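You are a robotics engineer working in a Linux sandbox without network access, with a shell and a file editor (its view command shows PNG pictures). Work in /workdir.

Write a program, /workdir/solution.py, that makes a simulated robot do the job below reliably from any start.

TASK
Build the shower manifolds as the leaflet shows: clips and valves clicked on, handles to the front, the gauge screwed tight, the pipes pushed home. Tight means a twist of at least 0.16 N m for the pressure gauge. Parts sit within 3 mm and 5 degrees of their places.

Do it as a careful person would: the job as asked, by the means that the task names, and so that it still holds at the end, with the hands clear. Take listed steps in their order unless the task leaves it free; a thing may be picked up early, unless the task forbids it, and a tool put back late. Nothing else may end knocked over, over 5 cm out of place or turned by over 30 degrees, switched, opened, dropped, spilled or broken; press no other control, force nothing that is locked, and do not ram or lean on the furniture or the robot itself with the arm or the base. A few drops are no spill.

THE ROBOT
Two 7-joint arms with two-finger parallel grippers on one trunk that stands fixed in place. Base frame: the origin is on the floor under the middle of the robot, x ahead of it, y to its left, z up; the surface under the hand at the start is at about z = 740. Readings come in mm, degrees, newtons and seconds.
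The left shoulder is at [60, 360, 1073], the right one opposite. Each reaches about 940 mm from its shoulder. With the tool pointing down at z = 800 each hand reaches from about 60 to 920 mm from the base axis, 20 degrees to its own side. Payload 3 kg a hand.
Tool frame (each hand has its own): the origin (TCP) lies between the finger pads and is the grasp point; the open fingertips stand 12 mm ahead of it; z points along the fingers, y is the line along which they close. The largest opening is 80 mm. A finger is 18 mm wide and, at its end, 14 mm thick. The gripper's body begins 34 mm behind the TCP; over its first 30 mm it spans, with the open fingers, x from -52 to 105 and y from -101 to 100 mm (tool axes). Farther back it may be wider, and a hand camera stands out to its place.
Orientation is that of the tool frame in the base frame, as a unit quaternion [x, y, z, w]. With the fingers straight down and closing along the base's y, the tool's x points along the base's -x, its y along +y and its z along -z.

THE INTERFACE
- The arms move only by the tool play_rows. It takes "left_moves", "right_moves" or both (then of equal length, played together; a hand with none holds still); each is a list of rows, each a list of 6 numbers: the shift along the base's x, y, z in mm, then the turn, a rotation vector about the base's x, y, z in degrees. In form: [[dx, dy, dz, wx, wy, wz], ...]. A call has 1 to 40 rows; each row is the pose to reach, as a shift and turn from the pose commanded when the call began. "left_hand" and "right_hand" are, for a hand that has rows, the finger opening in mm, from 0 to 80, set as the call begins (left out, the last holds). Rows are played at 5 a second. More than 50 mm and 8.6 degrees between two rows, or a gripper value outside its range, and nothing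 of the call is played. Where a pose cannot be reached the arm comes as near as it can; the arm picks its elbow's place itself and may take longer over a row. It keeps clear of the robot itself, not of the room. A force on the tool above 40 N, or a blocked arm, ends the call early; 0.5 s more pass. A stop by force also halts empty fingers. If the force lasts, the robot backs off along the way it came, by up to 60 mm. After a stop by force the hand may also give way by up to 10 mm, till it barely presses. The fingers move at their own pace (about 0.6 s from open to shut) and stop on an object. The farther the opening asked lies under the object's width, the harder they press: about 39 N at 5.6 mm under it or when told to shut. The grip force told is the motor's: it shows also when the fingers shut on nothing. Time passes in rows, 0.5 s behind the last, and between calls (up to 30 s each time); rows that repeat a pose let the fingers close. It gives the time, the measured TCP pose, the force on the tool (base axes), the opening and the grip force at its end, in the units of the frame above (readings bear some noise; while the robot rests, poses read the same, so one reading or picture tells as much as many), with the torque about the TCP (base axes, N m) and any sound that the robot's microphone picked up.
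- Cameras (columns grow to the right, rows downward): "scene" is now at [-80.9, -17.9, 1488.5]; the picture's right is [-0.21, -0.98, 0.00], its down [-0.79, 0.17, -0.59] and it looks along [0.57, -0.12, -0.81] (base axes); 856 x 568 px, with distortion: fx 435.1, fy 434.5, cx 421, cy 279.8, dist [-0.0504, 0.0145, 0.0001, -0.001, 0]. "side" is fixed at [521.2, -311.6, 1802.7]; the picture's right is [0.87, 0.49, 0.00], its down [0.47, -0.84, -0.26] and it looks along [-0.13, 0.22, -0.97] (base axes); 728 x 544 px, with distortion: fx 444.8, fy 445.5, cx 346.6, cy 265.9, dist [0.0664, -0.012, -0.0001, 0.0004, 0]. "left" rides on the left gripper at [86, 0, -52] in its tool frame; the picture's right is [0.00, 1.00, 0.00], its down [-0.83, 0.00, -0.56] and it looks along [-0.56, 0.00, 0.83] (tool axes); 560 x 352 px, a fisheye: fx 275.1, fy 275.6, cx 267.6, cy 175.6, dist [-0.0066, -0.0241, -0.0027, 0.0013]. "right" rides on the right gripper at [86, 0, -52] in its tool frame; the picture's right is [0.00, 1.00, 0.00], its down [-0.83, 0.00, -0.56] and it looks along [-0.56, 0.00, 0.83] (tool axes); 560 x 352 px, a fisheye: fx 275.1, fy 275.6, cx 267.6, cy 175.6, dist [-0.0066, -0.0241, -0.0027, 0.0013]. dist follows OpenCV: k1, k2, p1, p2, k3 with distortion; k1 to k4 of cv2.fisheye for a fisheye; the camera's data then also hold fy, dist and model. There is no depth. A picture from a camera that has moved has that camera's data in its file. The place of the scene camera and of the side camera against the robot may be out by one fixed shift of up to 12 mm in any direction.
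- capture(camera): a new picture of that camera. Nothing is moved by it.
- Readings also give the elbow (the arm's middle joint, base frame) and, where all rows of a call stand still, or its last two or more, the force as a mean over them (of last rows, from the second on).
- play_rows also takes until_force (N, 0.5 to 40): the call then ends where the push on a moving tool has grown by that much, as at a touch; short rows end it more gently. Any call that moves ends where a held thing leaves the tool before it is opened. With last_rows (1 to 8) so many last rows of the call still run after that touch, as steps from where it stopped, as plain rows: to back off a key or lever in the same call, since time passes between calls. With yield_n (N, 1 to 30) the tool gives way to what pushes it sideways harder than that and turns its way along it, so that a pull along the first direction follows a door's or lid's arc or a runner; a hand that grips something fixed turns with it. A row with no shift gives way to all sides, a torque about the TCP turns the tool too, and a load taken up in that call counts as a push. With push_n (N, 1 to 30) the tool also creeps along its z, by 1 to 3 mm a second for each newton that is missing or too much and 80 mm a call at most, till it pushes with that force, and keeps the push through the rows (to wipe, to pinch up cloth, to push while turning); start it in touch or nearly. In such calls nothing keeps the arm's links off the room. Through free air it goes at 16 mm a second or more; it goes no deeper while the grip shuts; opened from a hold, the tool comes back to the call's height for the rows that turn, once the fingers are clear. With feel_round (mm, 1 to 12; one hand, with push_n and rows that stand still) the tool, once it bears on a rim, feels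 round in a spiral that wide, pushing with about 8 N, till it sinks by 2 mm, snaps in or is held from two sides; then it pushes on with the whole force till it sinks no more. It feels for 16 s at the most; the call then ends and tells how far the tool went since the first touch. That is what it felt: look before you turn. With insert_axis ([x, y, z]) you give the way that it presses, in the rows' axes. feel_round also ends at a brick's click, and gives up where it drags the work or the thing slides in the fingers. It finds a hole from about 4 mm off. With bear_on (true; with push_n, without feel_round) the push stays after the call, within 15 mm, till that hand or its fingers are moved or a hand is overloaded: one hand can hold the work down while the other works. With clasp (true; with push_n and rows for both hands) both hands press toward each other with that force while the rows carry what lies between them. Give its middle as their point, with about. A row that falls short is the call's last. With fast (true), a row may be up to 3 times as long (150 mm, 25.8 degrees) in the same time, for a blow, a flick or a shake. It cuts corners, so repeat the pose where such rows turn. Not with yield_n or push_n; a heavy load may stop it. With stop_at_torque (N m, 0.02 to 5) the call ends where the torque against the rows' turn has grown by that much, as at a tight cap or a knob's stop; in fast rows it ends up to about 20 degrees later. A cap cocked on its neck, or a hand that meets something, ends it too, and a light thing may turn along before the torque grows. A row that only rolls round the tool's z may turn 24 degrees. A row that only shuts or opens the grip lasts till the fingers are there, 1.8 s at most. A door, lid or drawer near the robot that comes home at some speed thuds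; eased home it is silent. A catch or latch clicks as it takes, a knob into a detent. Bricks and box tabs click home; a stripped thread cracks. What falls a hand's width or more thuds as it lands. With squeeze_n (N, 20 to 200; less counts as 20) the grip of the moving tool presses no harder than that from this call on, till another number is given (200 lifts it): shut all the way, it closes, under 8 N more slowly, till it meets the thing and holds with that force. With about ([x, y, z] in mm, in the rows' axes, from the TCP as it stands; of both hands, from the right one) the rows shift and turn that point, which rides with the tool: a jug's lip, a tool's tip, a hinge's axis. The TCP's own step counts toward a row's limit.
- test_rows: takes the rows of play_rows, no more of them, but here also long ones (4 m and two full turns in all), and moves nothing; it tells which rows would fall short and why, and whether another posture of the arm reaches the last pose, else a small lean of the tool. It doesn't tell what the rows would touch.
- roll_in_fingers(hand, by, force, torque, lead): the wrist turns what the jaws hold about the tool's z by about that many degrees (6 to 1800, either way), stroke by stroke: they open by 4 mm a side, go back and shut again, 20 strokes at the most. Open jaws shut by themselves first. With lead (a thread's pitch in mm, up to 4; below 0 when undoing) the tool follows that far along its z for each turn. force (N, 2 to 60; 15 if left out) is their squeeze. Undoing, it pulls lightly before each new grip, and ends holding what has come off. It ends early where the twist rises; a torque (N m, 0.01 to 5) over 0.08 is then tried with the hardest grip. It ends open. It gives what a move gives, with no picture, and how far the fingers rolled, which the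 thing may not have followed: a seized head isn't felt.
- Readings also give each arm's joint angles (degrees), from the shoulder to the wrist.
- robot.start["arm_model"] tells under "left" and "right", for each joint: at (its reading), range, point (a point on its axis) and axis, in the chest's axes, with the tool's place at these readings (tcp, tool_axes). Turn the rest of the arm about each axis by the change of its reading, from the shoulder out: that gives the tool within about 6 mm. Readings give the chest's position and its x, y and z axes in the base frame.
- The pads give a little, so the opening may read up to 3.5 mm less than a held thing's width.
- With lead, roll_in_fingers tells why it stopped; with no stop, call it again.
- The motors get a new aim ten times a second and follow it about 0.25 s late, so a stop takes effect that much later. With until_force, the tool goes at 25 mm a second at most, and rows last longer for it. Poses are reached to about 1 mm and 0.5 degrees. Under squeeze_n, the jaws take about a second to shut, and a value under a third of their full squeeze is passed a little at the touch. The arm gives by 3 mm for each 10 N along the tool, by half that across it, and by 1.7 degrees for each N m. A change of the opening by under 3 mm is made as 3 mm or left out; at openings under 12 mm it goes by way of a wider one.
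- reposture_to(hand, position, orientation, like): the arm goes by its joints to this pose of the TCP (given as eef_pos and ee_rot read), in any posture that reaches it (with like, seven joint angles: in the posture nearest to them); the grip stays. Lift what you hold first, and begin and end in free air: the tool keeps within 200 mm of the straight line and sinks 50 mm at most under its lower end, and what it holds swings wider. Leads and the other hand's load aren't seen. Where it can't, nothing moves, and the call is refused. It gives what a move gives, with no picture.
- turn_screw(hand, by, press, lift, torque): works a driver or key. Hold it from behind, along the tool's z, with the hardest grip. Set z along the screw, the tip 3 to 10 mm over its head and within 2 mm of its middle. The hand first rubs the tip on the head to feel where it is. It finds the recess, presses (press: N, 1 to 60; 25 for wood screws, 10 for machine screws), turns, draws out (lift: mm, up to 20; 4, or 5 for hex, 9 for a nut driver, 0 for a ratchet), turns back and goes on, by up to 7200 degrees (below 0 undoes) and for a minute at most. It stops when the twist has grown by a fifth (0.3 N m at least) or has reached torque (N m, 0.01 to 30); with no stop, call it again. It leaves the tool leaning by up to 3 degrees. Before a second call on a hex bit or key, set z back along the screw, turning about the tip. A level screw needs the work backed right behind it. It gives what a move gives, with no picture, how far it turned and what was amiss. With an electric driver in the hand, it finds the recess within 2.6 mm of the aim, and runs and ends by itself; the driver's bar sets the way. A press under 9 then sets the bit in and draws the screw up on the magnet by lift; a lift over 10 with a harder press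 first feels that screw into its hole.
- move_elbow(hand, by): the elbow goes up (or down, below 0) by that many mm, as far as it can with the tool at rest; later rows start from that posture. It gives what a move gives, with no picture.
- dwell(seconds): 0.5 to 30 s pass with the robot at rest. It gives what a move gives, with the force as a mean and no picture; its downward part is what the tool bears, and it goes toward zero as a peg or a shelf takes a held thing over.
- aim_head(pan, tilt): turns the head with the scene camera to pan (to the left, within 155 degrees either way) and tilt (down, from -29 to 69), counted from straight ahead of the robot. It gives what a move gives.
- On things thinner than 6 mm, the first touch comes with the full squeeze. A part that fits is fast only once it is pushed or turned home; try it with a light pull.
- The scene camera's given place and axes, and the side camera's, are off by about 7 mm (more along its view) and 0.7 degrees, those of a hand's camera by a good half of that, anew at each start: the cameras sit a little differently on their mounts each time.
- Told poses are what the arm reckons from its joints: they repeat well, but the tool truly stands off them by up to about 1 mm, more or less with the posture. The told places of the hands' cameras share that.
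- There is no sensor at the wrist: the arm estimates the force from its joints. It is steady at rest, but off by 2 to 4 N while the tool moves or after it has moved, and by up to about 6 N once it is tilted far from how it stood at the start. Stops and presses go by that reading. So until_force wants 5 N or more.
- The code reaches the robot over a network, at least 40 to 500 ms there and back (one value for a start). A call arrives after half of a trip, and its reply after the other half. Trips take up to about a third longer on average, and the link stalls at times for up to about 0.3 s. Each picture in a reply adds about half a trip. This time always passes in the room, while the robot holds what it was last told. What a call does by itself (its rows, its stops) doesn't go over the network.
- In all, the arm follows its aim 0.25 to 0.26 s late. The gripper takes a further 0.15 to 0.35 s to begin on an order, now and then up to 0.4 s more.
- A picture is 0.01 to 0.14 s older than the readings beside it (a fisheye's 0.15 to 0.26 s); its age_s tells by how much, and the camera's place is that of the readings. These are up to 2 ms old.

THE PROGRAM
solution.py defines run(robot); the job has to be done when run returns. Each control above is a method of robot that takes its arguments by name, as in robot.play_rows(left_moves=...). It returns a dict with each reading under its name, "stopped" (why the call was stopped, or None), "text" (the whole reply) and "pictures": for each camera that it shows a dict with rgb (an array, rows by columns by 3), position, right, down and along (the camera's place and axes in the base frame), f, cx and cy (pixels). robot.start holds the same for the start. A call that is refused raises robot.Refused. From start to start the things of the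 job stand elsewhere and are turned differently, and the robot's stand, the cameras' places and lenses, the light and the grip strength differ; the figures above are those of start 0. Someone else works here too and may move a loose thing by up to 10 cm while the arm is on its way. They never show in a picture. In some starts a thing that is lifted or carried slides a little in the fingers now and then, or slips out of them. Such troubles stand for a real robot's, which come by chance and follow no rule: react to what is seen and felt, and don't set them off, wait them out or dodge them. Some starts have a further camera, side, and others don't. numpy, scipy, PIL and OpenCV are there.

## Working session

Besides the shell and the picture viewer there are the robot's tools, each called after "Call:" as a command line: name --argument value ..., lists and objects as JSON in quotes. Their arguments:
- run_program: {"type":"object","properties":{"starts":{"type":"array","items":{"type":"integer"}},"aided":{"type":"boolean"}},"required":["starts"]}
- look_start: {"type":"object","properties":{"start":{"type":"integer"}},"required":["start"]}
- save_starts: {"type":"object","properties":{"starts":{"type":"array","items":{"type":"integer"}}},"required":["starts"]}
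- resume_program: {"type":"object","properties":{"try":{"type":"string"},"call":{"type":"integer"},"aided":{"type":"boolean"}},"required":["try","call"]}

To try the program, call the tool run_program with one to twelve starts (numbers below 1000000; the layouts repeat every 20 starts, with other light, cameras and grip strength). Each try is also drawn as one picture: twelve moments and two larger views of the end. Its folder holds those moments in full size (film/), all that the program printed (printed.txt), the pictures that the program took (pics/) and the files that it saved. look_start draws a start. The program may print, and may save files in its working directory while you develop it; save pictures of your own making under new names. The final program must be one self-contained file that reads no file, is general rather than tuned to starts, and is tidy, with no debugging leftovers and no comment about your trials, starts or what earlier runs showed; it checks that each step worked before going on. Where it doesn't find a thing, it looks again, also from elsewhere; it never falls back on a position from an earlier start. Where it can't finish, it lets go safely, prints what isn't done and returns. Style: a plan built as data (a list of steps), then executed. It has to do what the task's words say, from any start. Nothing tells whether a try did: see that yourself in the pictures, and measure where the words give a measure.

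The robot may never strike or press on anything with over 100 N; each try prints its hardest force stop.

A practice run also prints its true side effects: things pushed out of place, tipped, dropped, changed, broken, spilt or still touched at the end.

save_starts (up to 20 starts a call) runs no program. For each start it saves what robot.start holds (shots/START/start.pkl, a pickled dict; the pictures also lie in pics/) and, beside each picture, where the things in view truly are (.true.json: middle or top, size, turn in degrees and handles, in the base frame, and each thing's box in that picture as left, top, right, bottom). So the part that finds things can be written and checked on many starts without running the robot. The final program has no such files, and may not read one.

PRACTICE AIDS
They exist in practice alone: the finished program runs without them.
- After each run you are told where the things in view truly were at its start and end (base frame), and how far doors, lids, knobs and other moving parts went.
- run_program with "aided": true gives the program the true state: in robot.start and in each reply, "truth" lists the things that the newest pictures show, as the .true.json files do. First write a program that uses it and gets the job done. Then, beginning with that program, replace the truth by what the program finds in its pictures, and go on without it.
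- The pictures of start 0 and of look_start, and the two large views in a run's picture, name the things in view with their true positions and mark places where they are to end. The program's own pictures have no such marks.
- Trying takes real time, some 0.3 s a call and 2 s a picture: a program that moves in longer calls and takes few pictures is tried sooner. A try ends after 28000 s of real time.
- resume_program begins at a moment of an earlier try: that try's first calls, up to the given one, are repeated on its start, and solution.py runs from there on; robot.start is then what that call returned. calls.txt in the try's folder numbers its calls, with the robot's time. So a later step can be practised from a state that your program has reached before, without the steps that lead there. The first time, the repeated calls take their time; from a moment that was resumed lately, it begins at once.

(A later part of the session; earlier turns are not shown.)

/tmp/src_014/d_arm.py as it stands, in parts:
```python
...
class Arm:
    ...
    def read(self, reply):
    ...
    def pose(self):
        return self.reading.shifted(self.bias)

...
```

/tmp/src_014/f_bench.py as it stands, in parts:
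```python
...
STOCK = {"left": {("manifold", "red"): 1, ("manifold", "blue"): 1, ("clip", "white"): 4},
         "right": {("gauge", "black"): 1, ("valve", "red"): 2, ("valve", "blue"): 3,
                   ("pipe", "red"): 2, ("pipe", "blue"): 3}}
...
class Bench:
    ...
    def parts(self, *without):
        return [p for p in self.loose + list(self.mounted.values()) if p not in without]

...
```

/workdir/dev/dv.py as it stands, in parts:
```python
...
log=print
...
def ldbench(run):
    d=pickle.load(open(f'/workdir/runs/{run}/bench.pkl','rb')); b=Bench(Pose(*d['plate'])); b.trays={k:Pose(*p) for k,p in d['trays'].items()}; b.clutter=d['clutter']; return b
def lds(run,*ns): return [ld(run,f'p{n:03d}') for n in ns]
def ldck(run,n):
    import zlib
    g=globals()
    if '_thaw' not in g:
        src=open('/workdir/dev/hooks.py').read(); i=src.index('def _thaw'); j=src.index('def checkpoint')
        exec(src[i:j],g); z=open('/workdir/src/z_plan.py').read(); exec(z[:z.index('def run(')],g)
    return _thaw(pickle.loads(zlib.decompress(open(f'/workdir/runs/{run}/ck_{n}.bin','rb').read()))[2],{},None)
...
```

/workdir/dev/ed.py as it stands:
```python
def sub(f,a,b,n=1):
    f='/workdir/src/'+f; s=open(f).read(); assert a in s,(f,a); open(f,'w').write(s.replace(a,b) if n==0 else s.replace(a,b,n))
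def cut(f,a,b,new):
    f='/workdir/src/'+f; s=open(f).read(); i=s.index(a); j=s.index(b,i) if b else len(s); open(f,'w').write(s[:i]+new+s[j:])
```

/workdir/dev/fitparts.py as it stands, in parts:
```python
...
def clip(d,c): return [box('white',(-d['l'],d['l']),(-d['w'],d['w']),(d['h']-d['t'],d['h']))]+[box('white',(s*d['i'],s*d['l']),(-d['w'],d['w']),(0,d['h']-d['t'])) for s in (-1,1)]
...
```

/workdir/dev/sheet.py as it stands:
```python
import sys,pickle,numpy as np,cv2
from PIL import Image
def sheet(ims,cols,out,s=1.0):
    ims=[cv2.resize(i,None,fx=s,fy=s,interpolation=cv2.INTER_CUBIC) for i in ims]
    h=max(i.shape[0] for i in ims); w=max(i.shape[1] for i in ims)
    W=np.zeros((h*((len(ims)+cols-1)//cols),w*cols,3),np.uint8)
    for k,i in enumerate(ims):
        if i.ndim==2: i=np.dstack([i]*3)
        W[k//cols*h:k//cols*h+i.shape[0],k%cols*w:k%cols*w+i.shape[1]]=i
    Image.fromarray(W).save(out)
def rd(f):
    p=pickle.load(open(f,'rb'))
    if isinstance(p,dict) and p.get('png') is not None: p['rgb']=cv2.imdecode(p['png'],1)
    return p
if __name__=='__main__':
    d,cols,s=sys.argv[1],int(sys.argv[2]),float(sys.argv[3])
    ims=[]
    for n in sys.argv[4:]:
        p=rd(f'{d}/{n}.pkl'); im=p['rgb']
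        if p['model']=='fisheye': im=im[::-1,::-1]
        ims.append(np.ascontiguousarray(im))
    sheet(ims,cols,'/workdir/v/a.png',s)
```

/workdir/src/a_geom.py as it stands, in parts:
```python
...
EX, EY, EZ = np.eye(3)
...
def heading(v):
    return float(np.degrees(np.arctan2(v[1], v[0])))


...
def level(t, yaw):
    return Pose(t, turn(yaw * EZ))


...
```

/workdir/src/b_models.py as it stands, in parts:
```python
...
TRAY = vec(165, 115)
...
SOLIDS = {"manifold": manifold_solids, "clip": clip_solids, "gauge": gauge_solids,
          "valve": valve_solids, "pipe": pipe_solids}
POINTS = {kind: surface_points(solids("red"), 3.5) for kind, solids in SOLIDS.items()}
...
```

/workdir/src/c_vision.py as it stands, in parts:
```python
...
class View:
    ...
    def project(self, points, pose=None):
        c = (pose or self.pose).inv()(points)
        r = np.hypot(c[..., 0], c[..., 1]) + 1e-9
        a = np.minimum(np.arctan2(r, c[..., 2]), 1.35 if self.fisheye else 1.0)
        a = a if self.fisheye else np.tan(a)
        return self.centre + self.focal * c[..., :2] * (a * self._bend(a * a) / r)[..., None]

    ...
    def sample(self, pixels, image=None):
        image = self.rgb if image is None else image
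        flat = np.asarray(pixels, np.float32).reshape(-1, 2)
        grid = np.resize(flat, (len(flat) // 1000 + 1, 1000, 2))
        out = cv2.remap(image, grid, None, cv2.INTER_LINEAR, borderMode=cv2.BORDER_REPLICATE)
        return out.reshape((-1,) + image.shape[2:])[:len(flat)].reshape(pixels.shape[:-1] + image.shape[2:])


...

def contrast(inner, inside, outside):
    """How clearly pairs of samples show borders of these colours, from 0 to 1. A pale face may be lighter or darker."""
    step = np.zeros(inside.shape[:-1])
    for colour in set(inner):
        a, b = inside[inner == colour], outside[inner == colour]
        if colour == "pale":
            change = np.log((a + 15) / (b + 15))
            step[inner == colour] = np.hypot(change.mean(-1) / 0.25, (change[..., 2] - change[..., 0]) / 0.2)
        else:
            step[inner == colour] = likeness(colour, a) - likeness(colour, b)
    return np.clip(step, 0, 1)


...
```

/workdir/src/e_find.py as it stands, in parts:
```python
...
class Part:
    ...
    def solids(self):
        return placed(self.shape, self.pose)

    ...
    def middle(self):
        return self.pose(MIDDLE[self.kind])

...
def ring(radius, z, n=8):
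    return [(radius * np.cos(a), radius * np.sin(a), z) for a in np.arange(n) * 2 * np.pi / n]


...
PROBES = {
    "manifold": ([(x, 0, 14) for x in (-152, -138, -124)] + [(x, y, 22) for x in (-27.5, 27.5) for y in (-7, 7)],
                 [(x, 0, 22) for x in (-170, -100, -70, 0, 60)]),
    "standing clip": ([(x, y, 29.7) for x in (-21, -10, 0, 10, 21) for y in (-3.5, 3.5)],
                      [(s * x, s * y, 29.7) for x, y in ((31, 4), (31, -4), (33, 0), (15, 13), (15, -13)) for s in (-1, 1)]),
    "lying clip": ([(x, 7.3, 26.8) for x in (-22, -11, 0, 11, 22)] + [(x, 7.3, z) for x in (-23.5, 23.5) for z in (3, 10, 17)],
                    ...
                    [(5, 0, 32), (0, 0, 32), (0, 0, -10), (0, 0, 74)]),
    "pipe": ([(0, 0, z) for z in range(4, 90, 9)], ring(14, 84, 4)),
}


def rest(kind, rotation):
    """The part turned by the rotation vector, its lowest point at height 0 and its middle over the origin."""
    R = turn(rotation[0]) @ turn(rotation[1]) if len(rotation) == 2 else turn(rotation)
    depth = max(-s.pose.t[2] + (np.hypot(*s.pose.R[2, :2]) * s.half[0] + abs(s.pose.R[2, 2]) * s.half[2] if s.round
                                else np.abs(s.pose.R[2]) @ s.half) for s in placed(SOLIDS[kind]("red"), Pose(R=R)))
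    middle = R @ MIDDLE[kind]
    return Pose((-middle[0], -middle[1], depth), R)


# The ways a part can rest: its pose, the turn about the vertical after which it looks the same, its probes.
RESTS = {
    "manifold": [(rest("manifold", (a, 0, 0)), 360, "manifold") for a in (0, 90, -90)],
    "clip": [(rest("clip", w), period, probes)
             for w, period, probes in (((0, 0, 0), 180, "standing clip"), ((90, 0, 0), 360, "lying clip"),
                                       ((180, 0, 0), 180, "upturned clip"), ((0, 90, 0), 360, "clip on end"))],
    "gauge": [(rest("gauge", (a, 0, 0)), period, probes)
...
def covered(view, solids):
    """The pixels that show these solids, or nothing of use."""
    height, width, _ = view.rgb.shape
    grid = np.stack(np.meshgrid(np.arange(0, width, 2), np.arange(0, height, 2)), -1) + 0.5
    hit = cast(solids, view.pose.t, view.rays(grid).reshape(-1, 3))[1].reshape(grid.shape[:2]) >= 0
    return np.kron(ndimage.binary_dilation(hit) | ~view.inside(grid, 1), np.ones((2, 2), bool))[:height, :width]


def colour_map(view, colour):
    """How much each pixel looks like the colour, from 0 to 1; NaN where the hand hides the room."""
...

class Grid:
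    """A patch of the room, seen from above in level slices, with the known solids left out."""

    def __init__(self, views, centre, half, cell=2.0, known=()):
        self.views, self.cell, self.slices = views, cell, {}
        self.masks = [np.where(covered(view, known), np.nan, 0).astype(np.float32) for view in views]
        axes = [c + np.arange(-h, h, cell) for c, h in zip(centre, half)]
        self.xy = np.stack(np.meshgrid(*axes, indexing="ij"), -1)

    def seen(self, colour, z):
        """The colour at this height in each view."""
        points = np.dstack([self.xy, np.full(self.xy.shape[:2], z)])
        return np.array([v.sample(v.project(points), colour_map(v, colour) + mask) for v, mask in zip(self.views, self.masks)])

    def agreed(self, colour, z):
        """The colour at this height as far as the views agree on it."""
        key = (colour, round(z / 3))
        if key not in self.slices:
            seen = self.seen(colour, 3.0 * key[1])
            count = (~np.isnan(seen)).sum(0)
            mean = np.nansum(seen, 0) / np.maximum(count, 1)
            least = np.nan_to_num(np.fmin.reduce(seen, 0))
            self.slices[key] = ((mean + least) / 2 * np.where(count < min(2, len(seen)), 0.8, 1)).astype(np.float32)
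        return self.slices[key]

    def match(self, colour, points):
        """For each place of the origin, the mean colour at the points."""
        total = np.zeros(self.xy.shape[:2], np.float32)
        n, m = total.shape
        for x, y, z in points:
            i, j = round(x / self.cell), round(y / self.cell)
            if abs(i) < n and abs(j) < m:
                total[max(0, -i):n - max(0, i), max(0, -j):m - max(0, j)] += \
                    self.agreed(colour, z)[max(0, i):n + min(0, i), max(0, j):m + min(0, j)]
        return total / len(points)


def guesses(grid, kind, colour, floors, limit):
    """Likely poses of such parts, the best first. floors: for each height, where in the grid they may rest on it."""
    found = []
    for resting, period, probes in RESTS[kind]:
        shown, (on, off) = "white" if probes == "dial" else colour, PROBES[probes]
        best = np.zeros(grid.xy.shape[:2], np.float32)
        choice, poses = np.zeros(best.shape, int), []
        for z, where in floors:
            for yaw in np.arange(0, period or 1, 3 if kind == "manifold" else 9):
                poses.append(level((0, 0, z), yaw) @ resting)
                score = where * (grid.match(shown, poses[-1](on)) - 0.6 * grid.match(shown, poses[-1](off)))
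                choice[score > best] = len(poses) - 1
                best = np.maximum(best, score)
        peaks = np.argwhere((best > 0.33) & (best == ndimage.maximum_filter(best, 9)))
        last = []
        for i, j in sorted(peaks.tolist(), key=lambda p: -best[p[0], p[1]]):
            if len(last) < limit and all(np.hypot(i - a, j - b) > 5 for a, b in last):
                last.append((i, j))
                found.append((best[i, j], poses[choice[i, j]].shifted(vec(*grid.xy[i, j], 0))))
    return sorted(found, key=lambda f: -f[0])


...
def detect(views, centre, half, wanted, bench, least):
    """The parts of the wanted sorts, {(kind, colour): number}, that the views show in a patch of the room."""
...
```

```bash
cd /workdir && cat > dev/tdet.py <<'EOF'
exec(open('/workdir/dev/dv.py').read())
import time
def show(F,truth):
    out=[]
    for p in F:
        T=[t for t in truth if p.kind[:4] in t['name']]
        loc=POINTS[p.kind]; c=p.pose((loc.min(0)+loc.max(0))/2)
        e=min((np.linalg.norm(c-t['centre']) for t in T)) if T else 0
        out.append(f"{str(p)[:1]}{p.kind[:4]}{'L' if p.pose.R[2,2]**2<.5 else ''}:{p.score:.2f}/{e:.1f}")
    print('   ',' '.join(out))
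for run in ('008_start3','008_start10'):
    b=ldbench(run)
    for side,ns in (('right',(6,7,8)),('left',(14,15,16))):
        V=lds(run,*ns); t0=time.time(); F=detect(V,b.trays[side].t[:2],(220,170),STOCK[side],b,0.5); print(run,side,len(F),round(time.time()-t0,1)); show(F,[t for v in V for t in v.truth])
for run in ('014_start24','014_start35'):
    b=ldck(run,2).bench; b.loose=[]
    V=lds(run,6,7,8); t0=time.time(); F=detect(V,b.trays['right'].t[:2],(220,170),STOCK['right'],b,0.5); print(run,len(F),round(time.time()-t0,1)); show(F,[])
EOF
python3 dev/tdet.py; for r in 011 012 013; do echo $r; grep -E "picture|##|checkpoint" runs/${r}_start10/log.txt | cut -c1-40 | tr '\n' ';' | cut -c1-1200; echo; done
```

```text
008_start3 right 11 2.3
    bpipe:0.99/0.1 bvalvL:0.93/1.0 rpipe:1.00/0.8 rpipe:0.98/1.1 bpipe:0.98/0.2 ggaug:0.99/0.0 rvalv:0.93/0.8 bvalv:0.89/1.2 bvalv:0.93/0.6 bpipe:0.99/0.6 rvalv:0.83/1.2
008_start3 left 6 4.9
    cclip:0.88/0.9 bmani:0.81/1.6 rmani:0.80/2.1 cclipL:0.81/1.0 cclip:0.80/0.9 cclip:0.76/0.7
008_start10 right 11 2.5
    bpipe:0.97/1.4 bpipe:0.99/1.2 rpipe:1.00/1.1 rpipe:0.99/1.2 bvalv:0.91/1.3 bvalv:0.92/0.6 rvalv:0.92/0.8 bvalv:0.86/1.3 ggaug:0.99/0.0 bpipe:0.99/2.0 rvalv:0.81/1.4
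008_start10 left 4 5.2
    rmani:0.83/1.1 bmani:0.81/1.2 cclip:0.81/1.4 cclip:0.79/0.8
014_start24 11 2.3
    ggaug:0.96/0.0 bpipe:0.99/0.0 rpipe:0.98/0.0 bpipe:0.97/0.0 rpipe:0.99/0.0 bvalv:0.89/0.0 bpipe:1.00/0.0 bvalv:0.84/0.0 rvalvL:0.79/0.0 rvalv:0.77/0.0 bvalv:0.79/0.0
014_start35 11 3.1
    bpipe:0.98/0.0 ggaug:0.93/0.0 bpipe:1.00/0.0 rpipe:0.99/0.0 rpipe:0.98/0.0 bvalv:0.90/0.0 rvalv:0.90/0.0 bpipe:1.00/0.0 rvalv:0.81/0.0 bvalvL:0.81/0.0 bvalv:0.80/0.0
011
  [323.0] L picture p040 off [-0.1  1.2 ;  [333.4] L picture p041 off [ 0.4 -0.4 ;  [343.5] L picture p042 off [0.2 0.3 0.;  [346.9] L picture p043 off [0.  0.5 0.;  [358.4] L picture p044 off [-0.4 -0.3 ;  [367.8] L picture p045 off [-0.2  0.6 ;== checkpoint g call 215 picture 45;  [377.8] R picture p046 off [-0.4  0.1 ;  [389.8] R picture p047 off [0.4 0.  0.;== checkpoint g2 call 225 picture 47;  [471.7] R picture p048 off [-0.1  0.6 ;== checkpoint v call 233 picture 48;

012
  [479.3] R picture p049 off [-0.1 -0.4 ;  [524.5] R picture p050 off [-0.4  0.4 ;== checkpoint v0 call 264 picture 50;  [528.5] R picture p051 off [-0.2 -0.1 ;  [539.3] R picture p052 off [ 0.7  0.2 ;  [568.4] R picture p053 off [-0.1 -0.2 ;== checkpoint v1 call 291 picture 53;  [573.5] R picture p054 off [ 0.1 -0.  ;  [584.6] R picture p055 off [-0.1  0.6 ;  [594.5] R picture p056 off [ 0.1  0.4 ;== checkpoint v2 call 305 picture 56;  [598.9] R picture p057 off [ 0.6 -0.4 ;  [609.6] R picture p058 off [-0.4  0.1 ;  [621.8] R picture p059 off [ 0.7 -0.3 ;== checkpoint v3 call 319 picture 59;  [626.6] R picture p060 off [-0.5  0.3 ;  [637.3] R picture p061 off [-0.2 -0.4 ;  [647.4] R picture p062 off [-0.2 -0.1 ;== checkpoint v4 call 333 picture 62;  [652.3] R picture p063 off [ 0.2 -0.  ;  [662.5] R picture p064 off [-0.2  0.8 ;  [673.2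] R picture p065 off [-0.5 -0.4 ;== checkpoint p0 call 347 picture 65;  [677.1] R picture p066 off [ 0.1  0.1 ;  [688.2] R picture p067 off [ 0.6 -0.1 ;  [716.4] R picture p068 off [-0.1  0.1 ;== checkpoint p1 call 373 picture 68;  [721.5] R picture p069 off [0.1 0.2 0.;  [732.8] R picture p070 off [-0.5  0.  ;  [742.2] R picture p071 off [ 0.1  0.1

013
  [479.3] R picture p049 off [0.3 0.1 0.;TEXT ['clock: 512.7', 'right_eef_pos: [6;  [515.9] R picture p050 off [-0.2 -0.3 ;== checkpoint t call 246 picture 50;  [566.4] R picture p051 off [-0.4 -0.2 ;
```

```bash
cd /workdir && cat > /tmp/t.py <<'EOF'
exec(open('/workdir/dev/dv.py').read())
run='008_start10'; b=ldbench(run); V=lds(run,14,15,16)
print([(t['name'],np.round(t['centre'])) for t in V[0].truth if 'clip' in t['name']])
F=detect(V,b.trays['left'].t[:2],(220,170),STOCK['left'],b,0.2)
for p in F: print(p,p.middle,p.pose.R[2],p.score,p.match)
g=Grid(V,b.trays['left'].t[:2],(220,170),known=b.solids())
for m,p in guesses(g,'clip','white',[(752,1.0)],6)[:16]: print(round(float(m),2),p((0,0,18)),p.R[2])
ims=[np.ascontiguousarray(v.rgb.astype(np.uint8)[::-1,::-1]) for v in V]+[np.ascontiguousarray((np.nan_to_num(colour_map(v,'white'),nan=0.3)*255).astype(np.uint8)[::-1,::-1]) for v in V]
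sheet(ims,3,'/workdir/v/a.png')
EOF
python3 /tmp/t.py
```

```text
[('saddle clip', array([433.,  69., 767.])), ('saddle clip', array([513.,  71., 767.])), ('saddle clip', array([593.,  72., 767.])), ('saddle clip', array([673.,  74., 767.]))]
red manifold [564.69 230.4  774.62] [0. 0. 1.] 0.826530612244898 1.0
blue manifold [566.47 149.49 774.32] [-0.   -0.01  1.  ] 0.8065630397236615 0.99335164
clip [672.92  75.39 770.32] [ 0. -0.  1.] 0.8051948051948052 0.8429525
clip [513.08  71.56 770.58] [ 0. -0.  1.] 0.7880184331797235 0.858348
clip [664.37  84.72 778.82] [-1. -0.  0.] 0.3656716417910448 0.8387657
clip [586.67   2.22 770.78] [-0.97 -0.22  0.05] 0.3054187192118227 0.875
0.87 [630.65   5.4  769.7 ] [0. 0. 1.]
0.86 [510.65  71.4  769.7 ] [0. 0. 1.]
0.85 [464.65  -8.6  777.9 ] [-1.  0.  0.]
0.84 [544.65  23.4  769.7 ] [0. 0. 1.]
0.84 [590.65  75.4  769.7 ] [0. 0. 1.]
0.84 [666.65  85.4  777.9 ] [-1.  0.  0.]
0.84 [458.65   5.4  769.7 ] [0. 0. 1.]
0.84 [532.65   7.4  763.7 ] [ 0.  0. -1.]
0.83 [624.65  33.4  777.9 ] [-1.  0.  0.]
0.83 [576.65  -4.6  777.9 ] [-1.  0.  0.]
0.82 [674.65  71.4  769.7 ] [0. 0. 1.]
0.81 [558.65  -6.6  777.9 ] [-1.  0.  0.]
0.8 [612.65  17.4  777.9 ] [-1.  0.  0.]
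0.8 [454.65   7.4  763.7 ] [ 0.  0. -1.]
0.75 [558.65   7.4  763.7 ] [ 0.  0. -1.]
0.75 [636.65   7.4  763.7 ] [ 0.  0. -1.]
```

View /workdir/v/a.png

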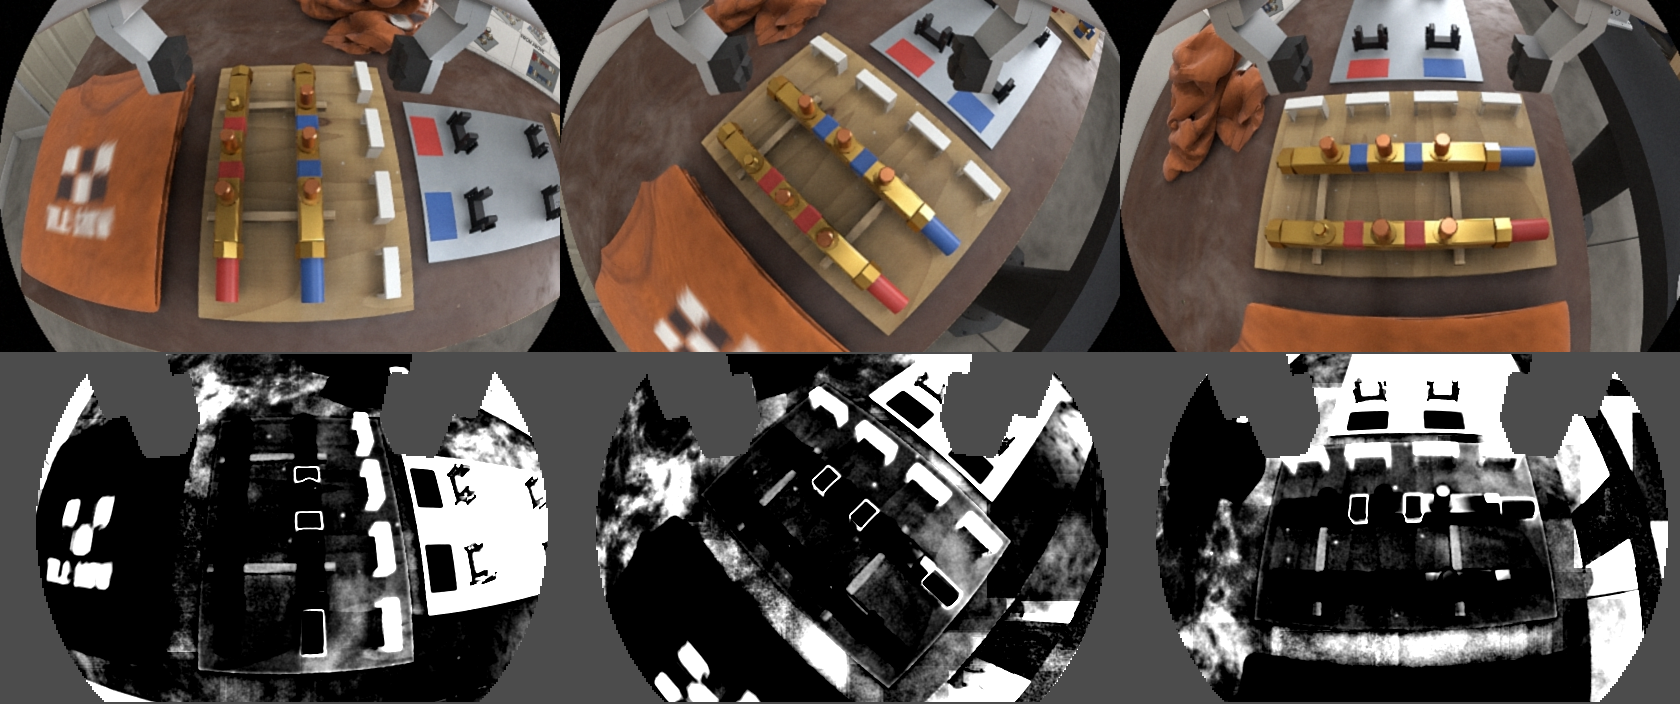

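```bash
cd /workdir && cat > /tmp/e.py <<'EOF'
exec(open('/workdir/dev/ed.py').read())
cut('e_find.py','    "standing clip": ([(x, y, 29.7)','    "dial"','')
sub('e_find.py','''ring(14, 84, 4)),
}
''','''ring(14, 84, 4)),
}


def lattice(xs, ys, zs):
    return [(x, y, z) for x in xs for y in ys for z in zs]


# A clip has no colour to tell it by: points on the edges of its upper faces, in two sets with the direction across them.
LEGS, SIDES = (-25.9, -21.2, 21.2, 25.9), (-7.3, 7.3)
EDGE_PROBES = {
    "standing clip": ((lattice((-20, -10, 0, 10, 20), SIDES, [29.7]), EY), (lattice((-25.3, 25.3), (-3, 3), [29.7]), EX)),
    "lying clip": ((lattice((-16, -5, 5, 16), [7.3], (23.8, 29.7)), EZ), (lattice(LEGS, [7.3], (5, 12, 19)), EX)),
    "upturned clip": ((lattice((-12, 0, 12), SIDES, [23.8]), EY), (lattice(LEGS, (-3, 3), [0.3]), EX)),
    "clip on end": ((lattice([-25.9], SIDES, (5, 15, 25)), EY), (lattice([-25.9], (-3, 3), (0.3, 29.7)), EZ)),
}
''')
cut('e_find.py','class Grid:','        peaks = np.argwhere','''class Grid:
    """A patch of the room, seen from above in level slices, with the known solids left out."""

    def __init__(self, views, centre, half, cell=2.0, known=()):
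        self.views, self.cell, self.slices, self.slopes = views, cell, {}, {}
        self.masks = [np.where(covered(view, [*known, *view.blockers]), np.nan, 0).astype(np.float32) for view in views]
        axes = [c + np.arange(-h, h, cell) for c, h in zip(centre, half)]
        self.xy = np.stack(np.meshgrid(*axes, indexing="ij"), -1)

    def level_cut(self, images, z):
        points = np.dstack([self.xy, np.full(self.xy.shape[:2], z)])
        return [view.sample(view.project(points), image) for view, image in zip(self.views, images)]

    def seen(self, feature, z):
        """How much a feature shows at this height in each view: a colour, or an edge across a heading."""
        if isinstance(feature, str):
            return np.array(self.level_cut([colour_map(v, feature) + m for v, m in zip(self.views, self.masks)], z))
        if z not in self.slopes:
            cuts = self.level_cut([shade(v.rgb) + m[..., None] for v, m in zip(self.views, self.masks)], z)
            self.slopes[z] = [np.array([cv2.Sobel(cut, -1, j, 1 - j) / 4 for cut in cuts]) for j in (0, 1)]
        (gx, gy), c, s = self.slopes[z], float(np.cos(np.radians(feature))), float(np.sin(np.radians(feature)))
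        across, along = c * gx + s * gy, c * gy - s * gx
        return np.clip(np.hypot(across[..., 0], across[..., 1]) - np.hypot(along[..., 0], along[..., 1]), 0, 1)

    def agreed(self, feature, z):
        """The feature at this height as far as the views agree on it."""
        key = (feature, round(z / 3))
        if key not in self.slices:
            seen = self.seen(feature, 3.0 * key[1])
            count = (~np.isnan(seen)).sum(0)
            mean = np.nansum(seen, 0) / np.maximum(count, 1)
            least = np.nan_to_num(np.fmin.reduce(seen, 0))
            self.slices[key] = ((mean + least) / 2 * np.where(count < min(2, len(seen)), 0.8, 1)).astype(np.float32)
        return self.slices[key]

    def match(self, feature, points):
        """For each place of the origin, the mean of the feature at the points."""
        total = np.zeros(self.xy.shape[:2], np.float32)
        n, m = total.shape
        for x, y, z in points:
            i, j = round(x / self.cell), round(y / self.cell)
            if abs(i) < n and abs(j) < m:
                total[max(0, -i):n - max(0, i), max(0, -j):m - max(0, j)] += \\
                    self.agreed(feature, z)[max(0, i):n + min(0, i), max(0, j):m + min(0, j)]
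        return total / len(points)

    def probe(self, probes, colour, pose):
        """For each place of the origin, how well the probes tell of a part at this pose."""
        if probes in EDGE_PROBES:
            a, b = (self.match(round(heading(pose.R @ across) / 18) % 10 * 18, pose(points))
                    for points, across in EDGE_PROBES[probes])
            return np.sqrt(a * b)
        shown, (on, off) = "white" if probes == "dial" else colour, PROBES[probes]
        return self.match(shown, pose(on)) - 0.6 * self.match(shown, pose(off))


def guesses(grid, kind, colour, floors, limit):
    """Likely poses of such parts, the best first. floors: for each height, where in the grid they may rest on it."""
    found = []
    for resting, period, probes in RESTS[kind]:
        best = np.zeros(grid.xy.shape[:2], np.float32)
        choice, poses = np.zeros(best.shape, int), []
        for z, where in floors:
            for yaw in np.arange(0, period or 1, 3 if kind == "manifold" else 9):
                poses.append(level((0, 0, z), yaw) @ resting)
                score = where * grid.probe(probes, colour, poses[-1])
                choice[score > best] = len(poses) - 1
                best = np.maximum(best, score)
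''')
sub('c_vision.py','''def contrast(inner, inside, outside):''','''def shade(rgb):
    """Brightness and warmth, in units of what tells a pale face from its surroundings."""
    return np.log(rgb + 15) @ np.float32([[1.33, 5], [1.33, 0], [1.33, -5]])


def contrast(inner, inside, outside):''')
sub('c_vision.py','''            change = np.log((a + 15) / (b + 15))
            step[inner == colour] = np.hypot(change.mean(-1) / 0.25, (change[..., 2] - change[..., 0]) / 0.2)
''','''            step[inner == colour] = np.linalg.norm(shade(a) - shade(b), axis=-1)
''')
EOF
python3 /tmp/e.py; python3 /tmp/t.py; cat > dev/tclip.py <<'EOF'
exec(open('/workdir/dev/dv.py').read())
import time
for run,sets in (('014_start35',[((14,15,16),True),((27,28,29),False)]),('014_start24',[((14,15,16),True),((27,28,29),False),((31,32,33),False),((35,36,37),False),((44,45,46),False)])):
  for ns,first in sets:
    b=ldck(run,2 if first else 4).bench
    for p in b.parts(): p.shape=SOLIDS[p.kind](p.colour)
    b.loose=[p for p in b.loose if p.kind not in('clip','manifold')]
    views=lds(run,*ns); t=time.time()
    w=dict(STOCK['left']) if first else {('clip','white'):4}
    w[('clip','white')]=6
    found=detect(views,b.trays['left'].t[:2],TRAY+55 if first else (210,210),w,b,0.3)
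    print(run,ns,round(time.time()-t,1),' '.join(f"{p.middle[0]:.0f},{p.middle[1]:.0f}:{p.score:.2f}/{p.match:.2f}" for p in found if p.kind=='clip'))
EOF
python3 dev/tclip.py
```

```text
[('saddle clip', array([433.,  69., 767.])), ('saddle clip', array([513.,  71., 767.])), ('saddle clip', array([593.,  72., 767.])), ('saddle clip', array([673.,  74., 767.]))]
clip [672.88  75.46 770.35] [ 0. -0.  1.] 0.8441558441558441 0.9631707
clip [592.98  73.45 770.37] [ 0. -0.  1.] 0.8387096774193549 0.9798648
red manifold [564.69 230.4  774.62] [0. 0. 1.] 0.826530612244898 1.0
blue manifold [566.47 149.49 774.32] [-0.   -0.01  1.  ] 0.8065630397236615 0.99335164
clip [513.09  71.57 770.58] [ 0. -0.  1.] 0.7880184331797235 0.9901353
clip [432.98  69.68 770.85] [-0. -0.  1.] 0.7298578199052133 0.9905495
1.0 [432.65  67.4  769.7 ] [0. 0. 1.]
1.0 [512.65  69.4  769.7 ] [0. 0. 1.]
0.98 [594.65  71.4  769.7 ] [0. 0. 1.]
0.97 [674.65  73.4  769.7 ] [0. 0. 1.]
0.65 [422.65 149.4  769.7 ] [0. 0. 1.]
0.64 [434.65 149.4  769.7 ] [0. 0. 1.]
0.59 [580.65 153.4  763.7 ] [ 0.  0. -1.]
0.56 [634.65 195.4  763.7 ] [ 0.  0. -1.]
0.56 [556.65 151.4  777.9 ] [-1.  0.  0.]
0.54 [428.65 149.4  763.7 ] [ 0.  0. -1.]
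0.53 [660.65  83.4  777.9 ] [-1.  0.  0.]
0.53 [478.65 189.4  759.3 ] [0. 1. 0.]
0.52 [492.65 181.4  763.7 ] [ 0.  0. -1.]
0.52 [406.65 309.4  759.3 ] [0. 1. 0.]
0.52 [482.65 191.4  763.7 ] [ 0.  0. -1.]
0.52 [420.65  77.4  777.9 ] [-1.  0.  0.]
014_start35 (14, 15, 16) 5.7 639,167:0.90/0.98 432,165:0.89/0.98 571,169:0.85/1.00 492,172:0.76/0.98
014_start35 (27, 28, 29) 3.2 432,165:0.91/0.99 638,167:0.84/0.98 491,172:0.83/1.00 571,168:0.82/0.97 684,416:0.48/0.51 479,324:0.43/0.52
014_start24 (14, 15, 16) 5.5 519,271:0.87/1.00 371,275:0.86/1.00 599,270:0.84/1.00 439,273:0.81/0.98
014_start24 (27, 28, 29) 2.7 371,275:0.89/1.00 599,270:0.88/0.98 439,273:0.84/1.00 519,271:0.80/0.99 356,521:0.49/0.54 626,514:0.47/0.55
014_start24 (31, 32, 33) 3.1 439,273:0.85/1.00 371,275:0.90/1.00 610,325:0.82/0.90 519,271:0.76/1.00 331,366:0.48/0.57 632,525:0.48/0.55
014_start24 (35, 36, 37) 2.8 519,271:0.85/0.99 371,275:0.86/0.98 439,273:0.81/1.00 609,325:0.84/0.86 615,515:0.53/0.53 360,520:0.44/0.54
014_start24 (44, 45, 46) 3.5 371,276:0.87/0.82 439,272:0.83/0.96 609,325:0.78/0.77 571,424:0.44/0.55 616,452:0.40/0.60 418,425:0.42/0.53
```

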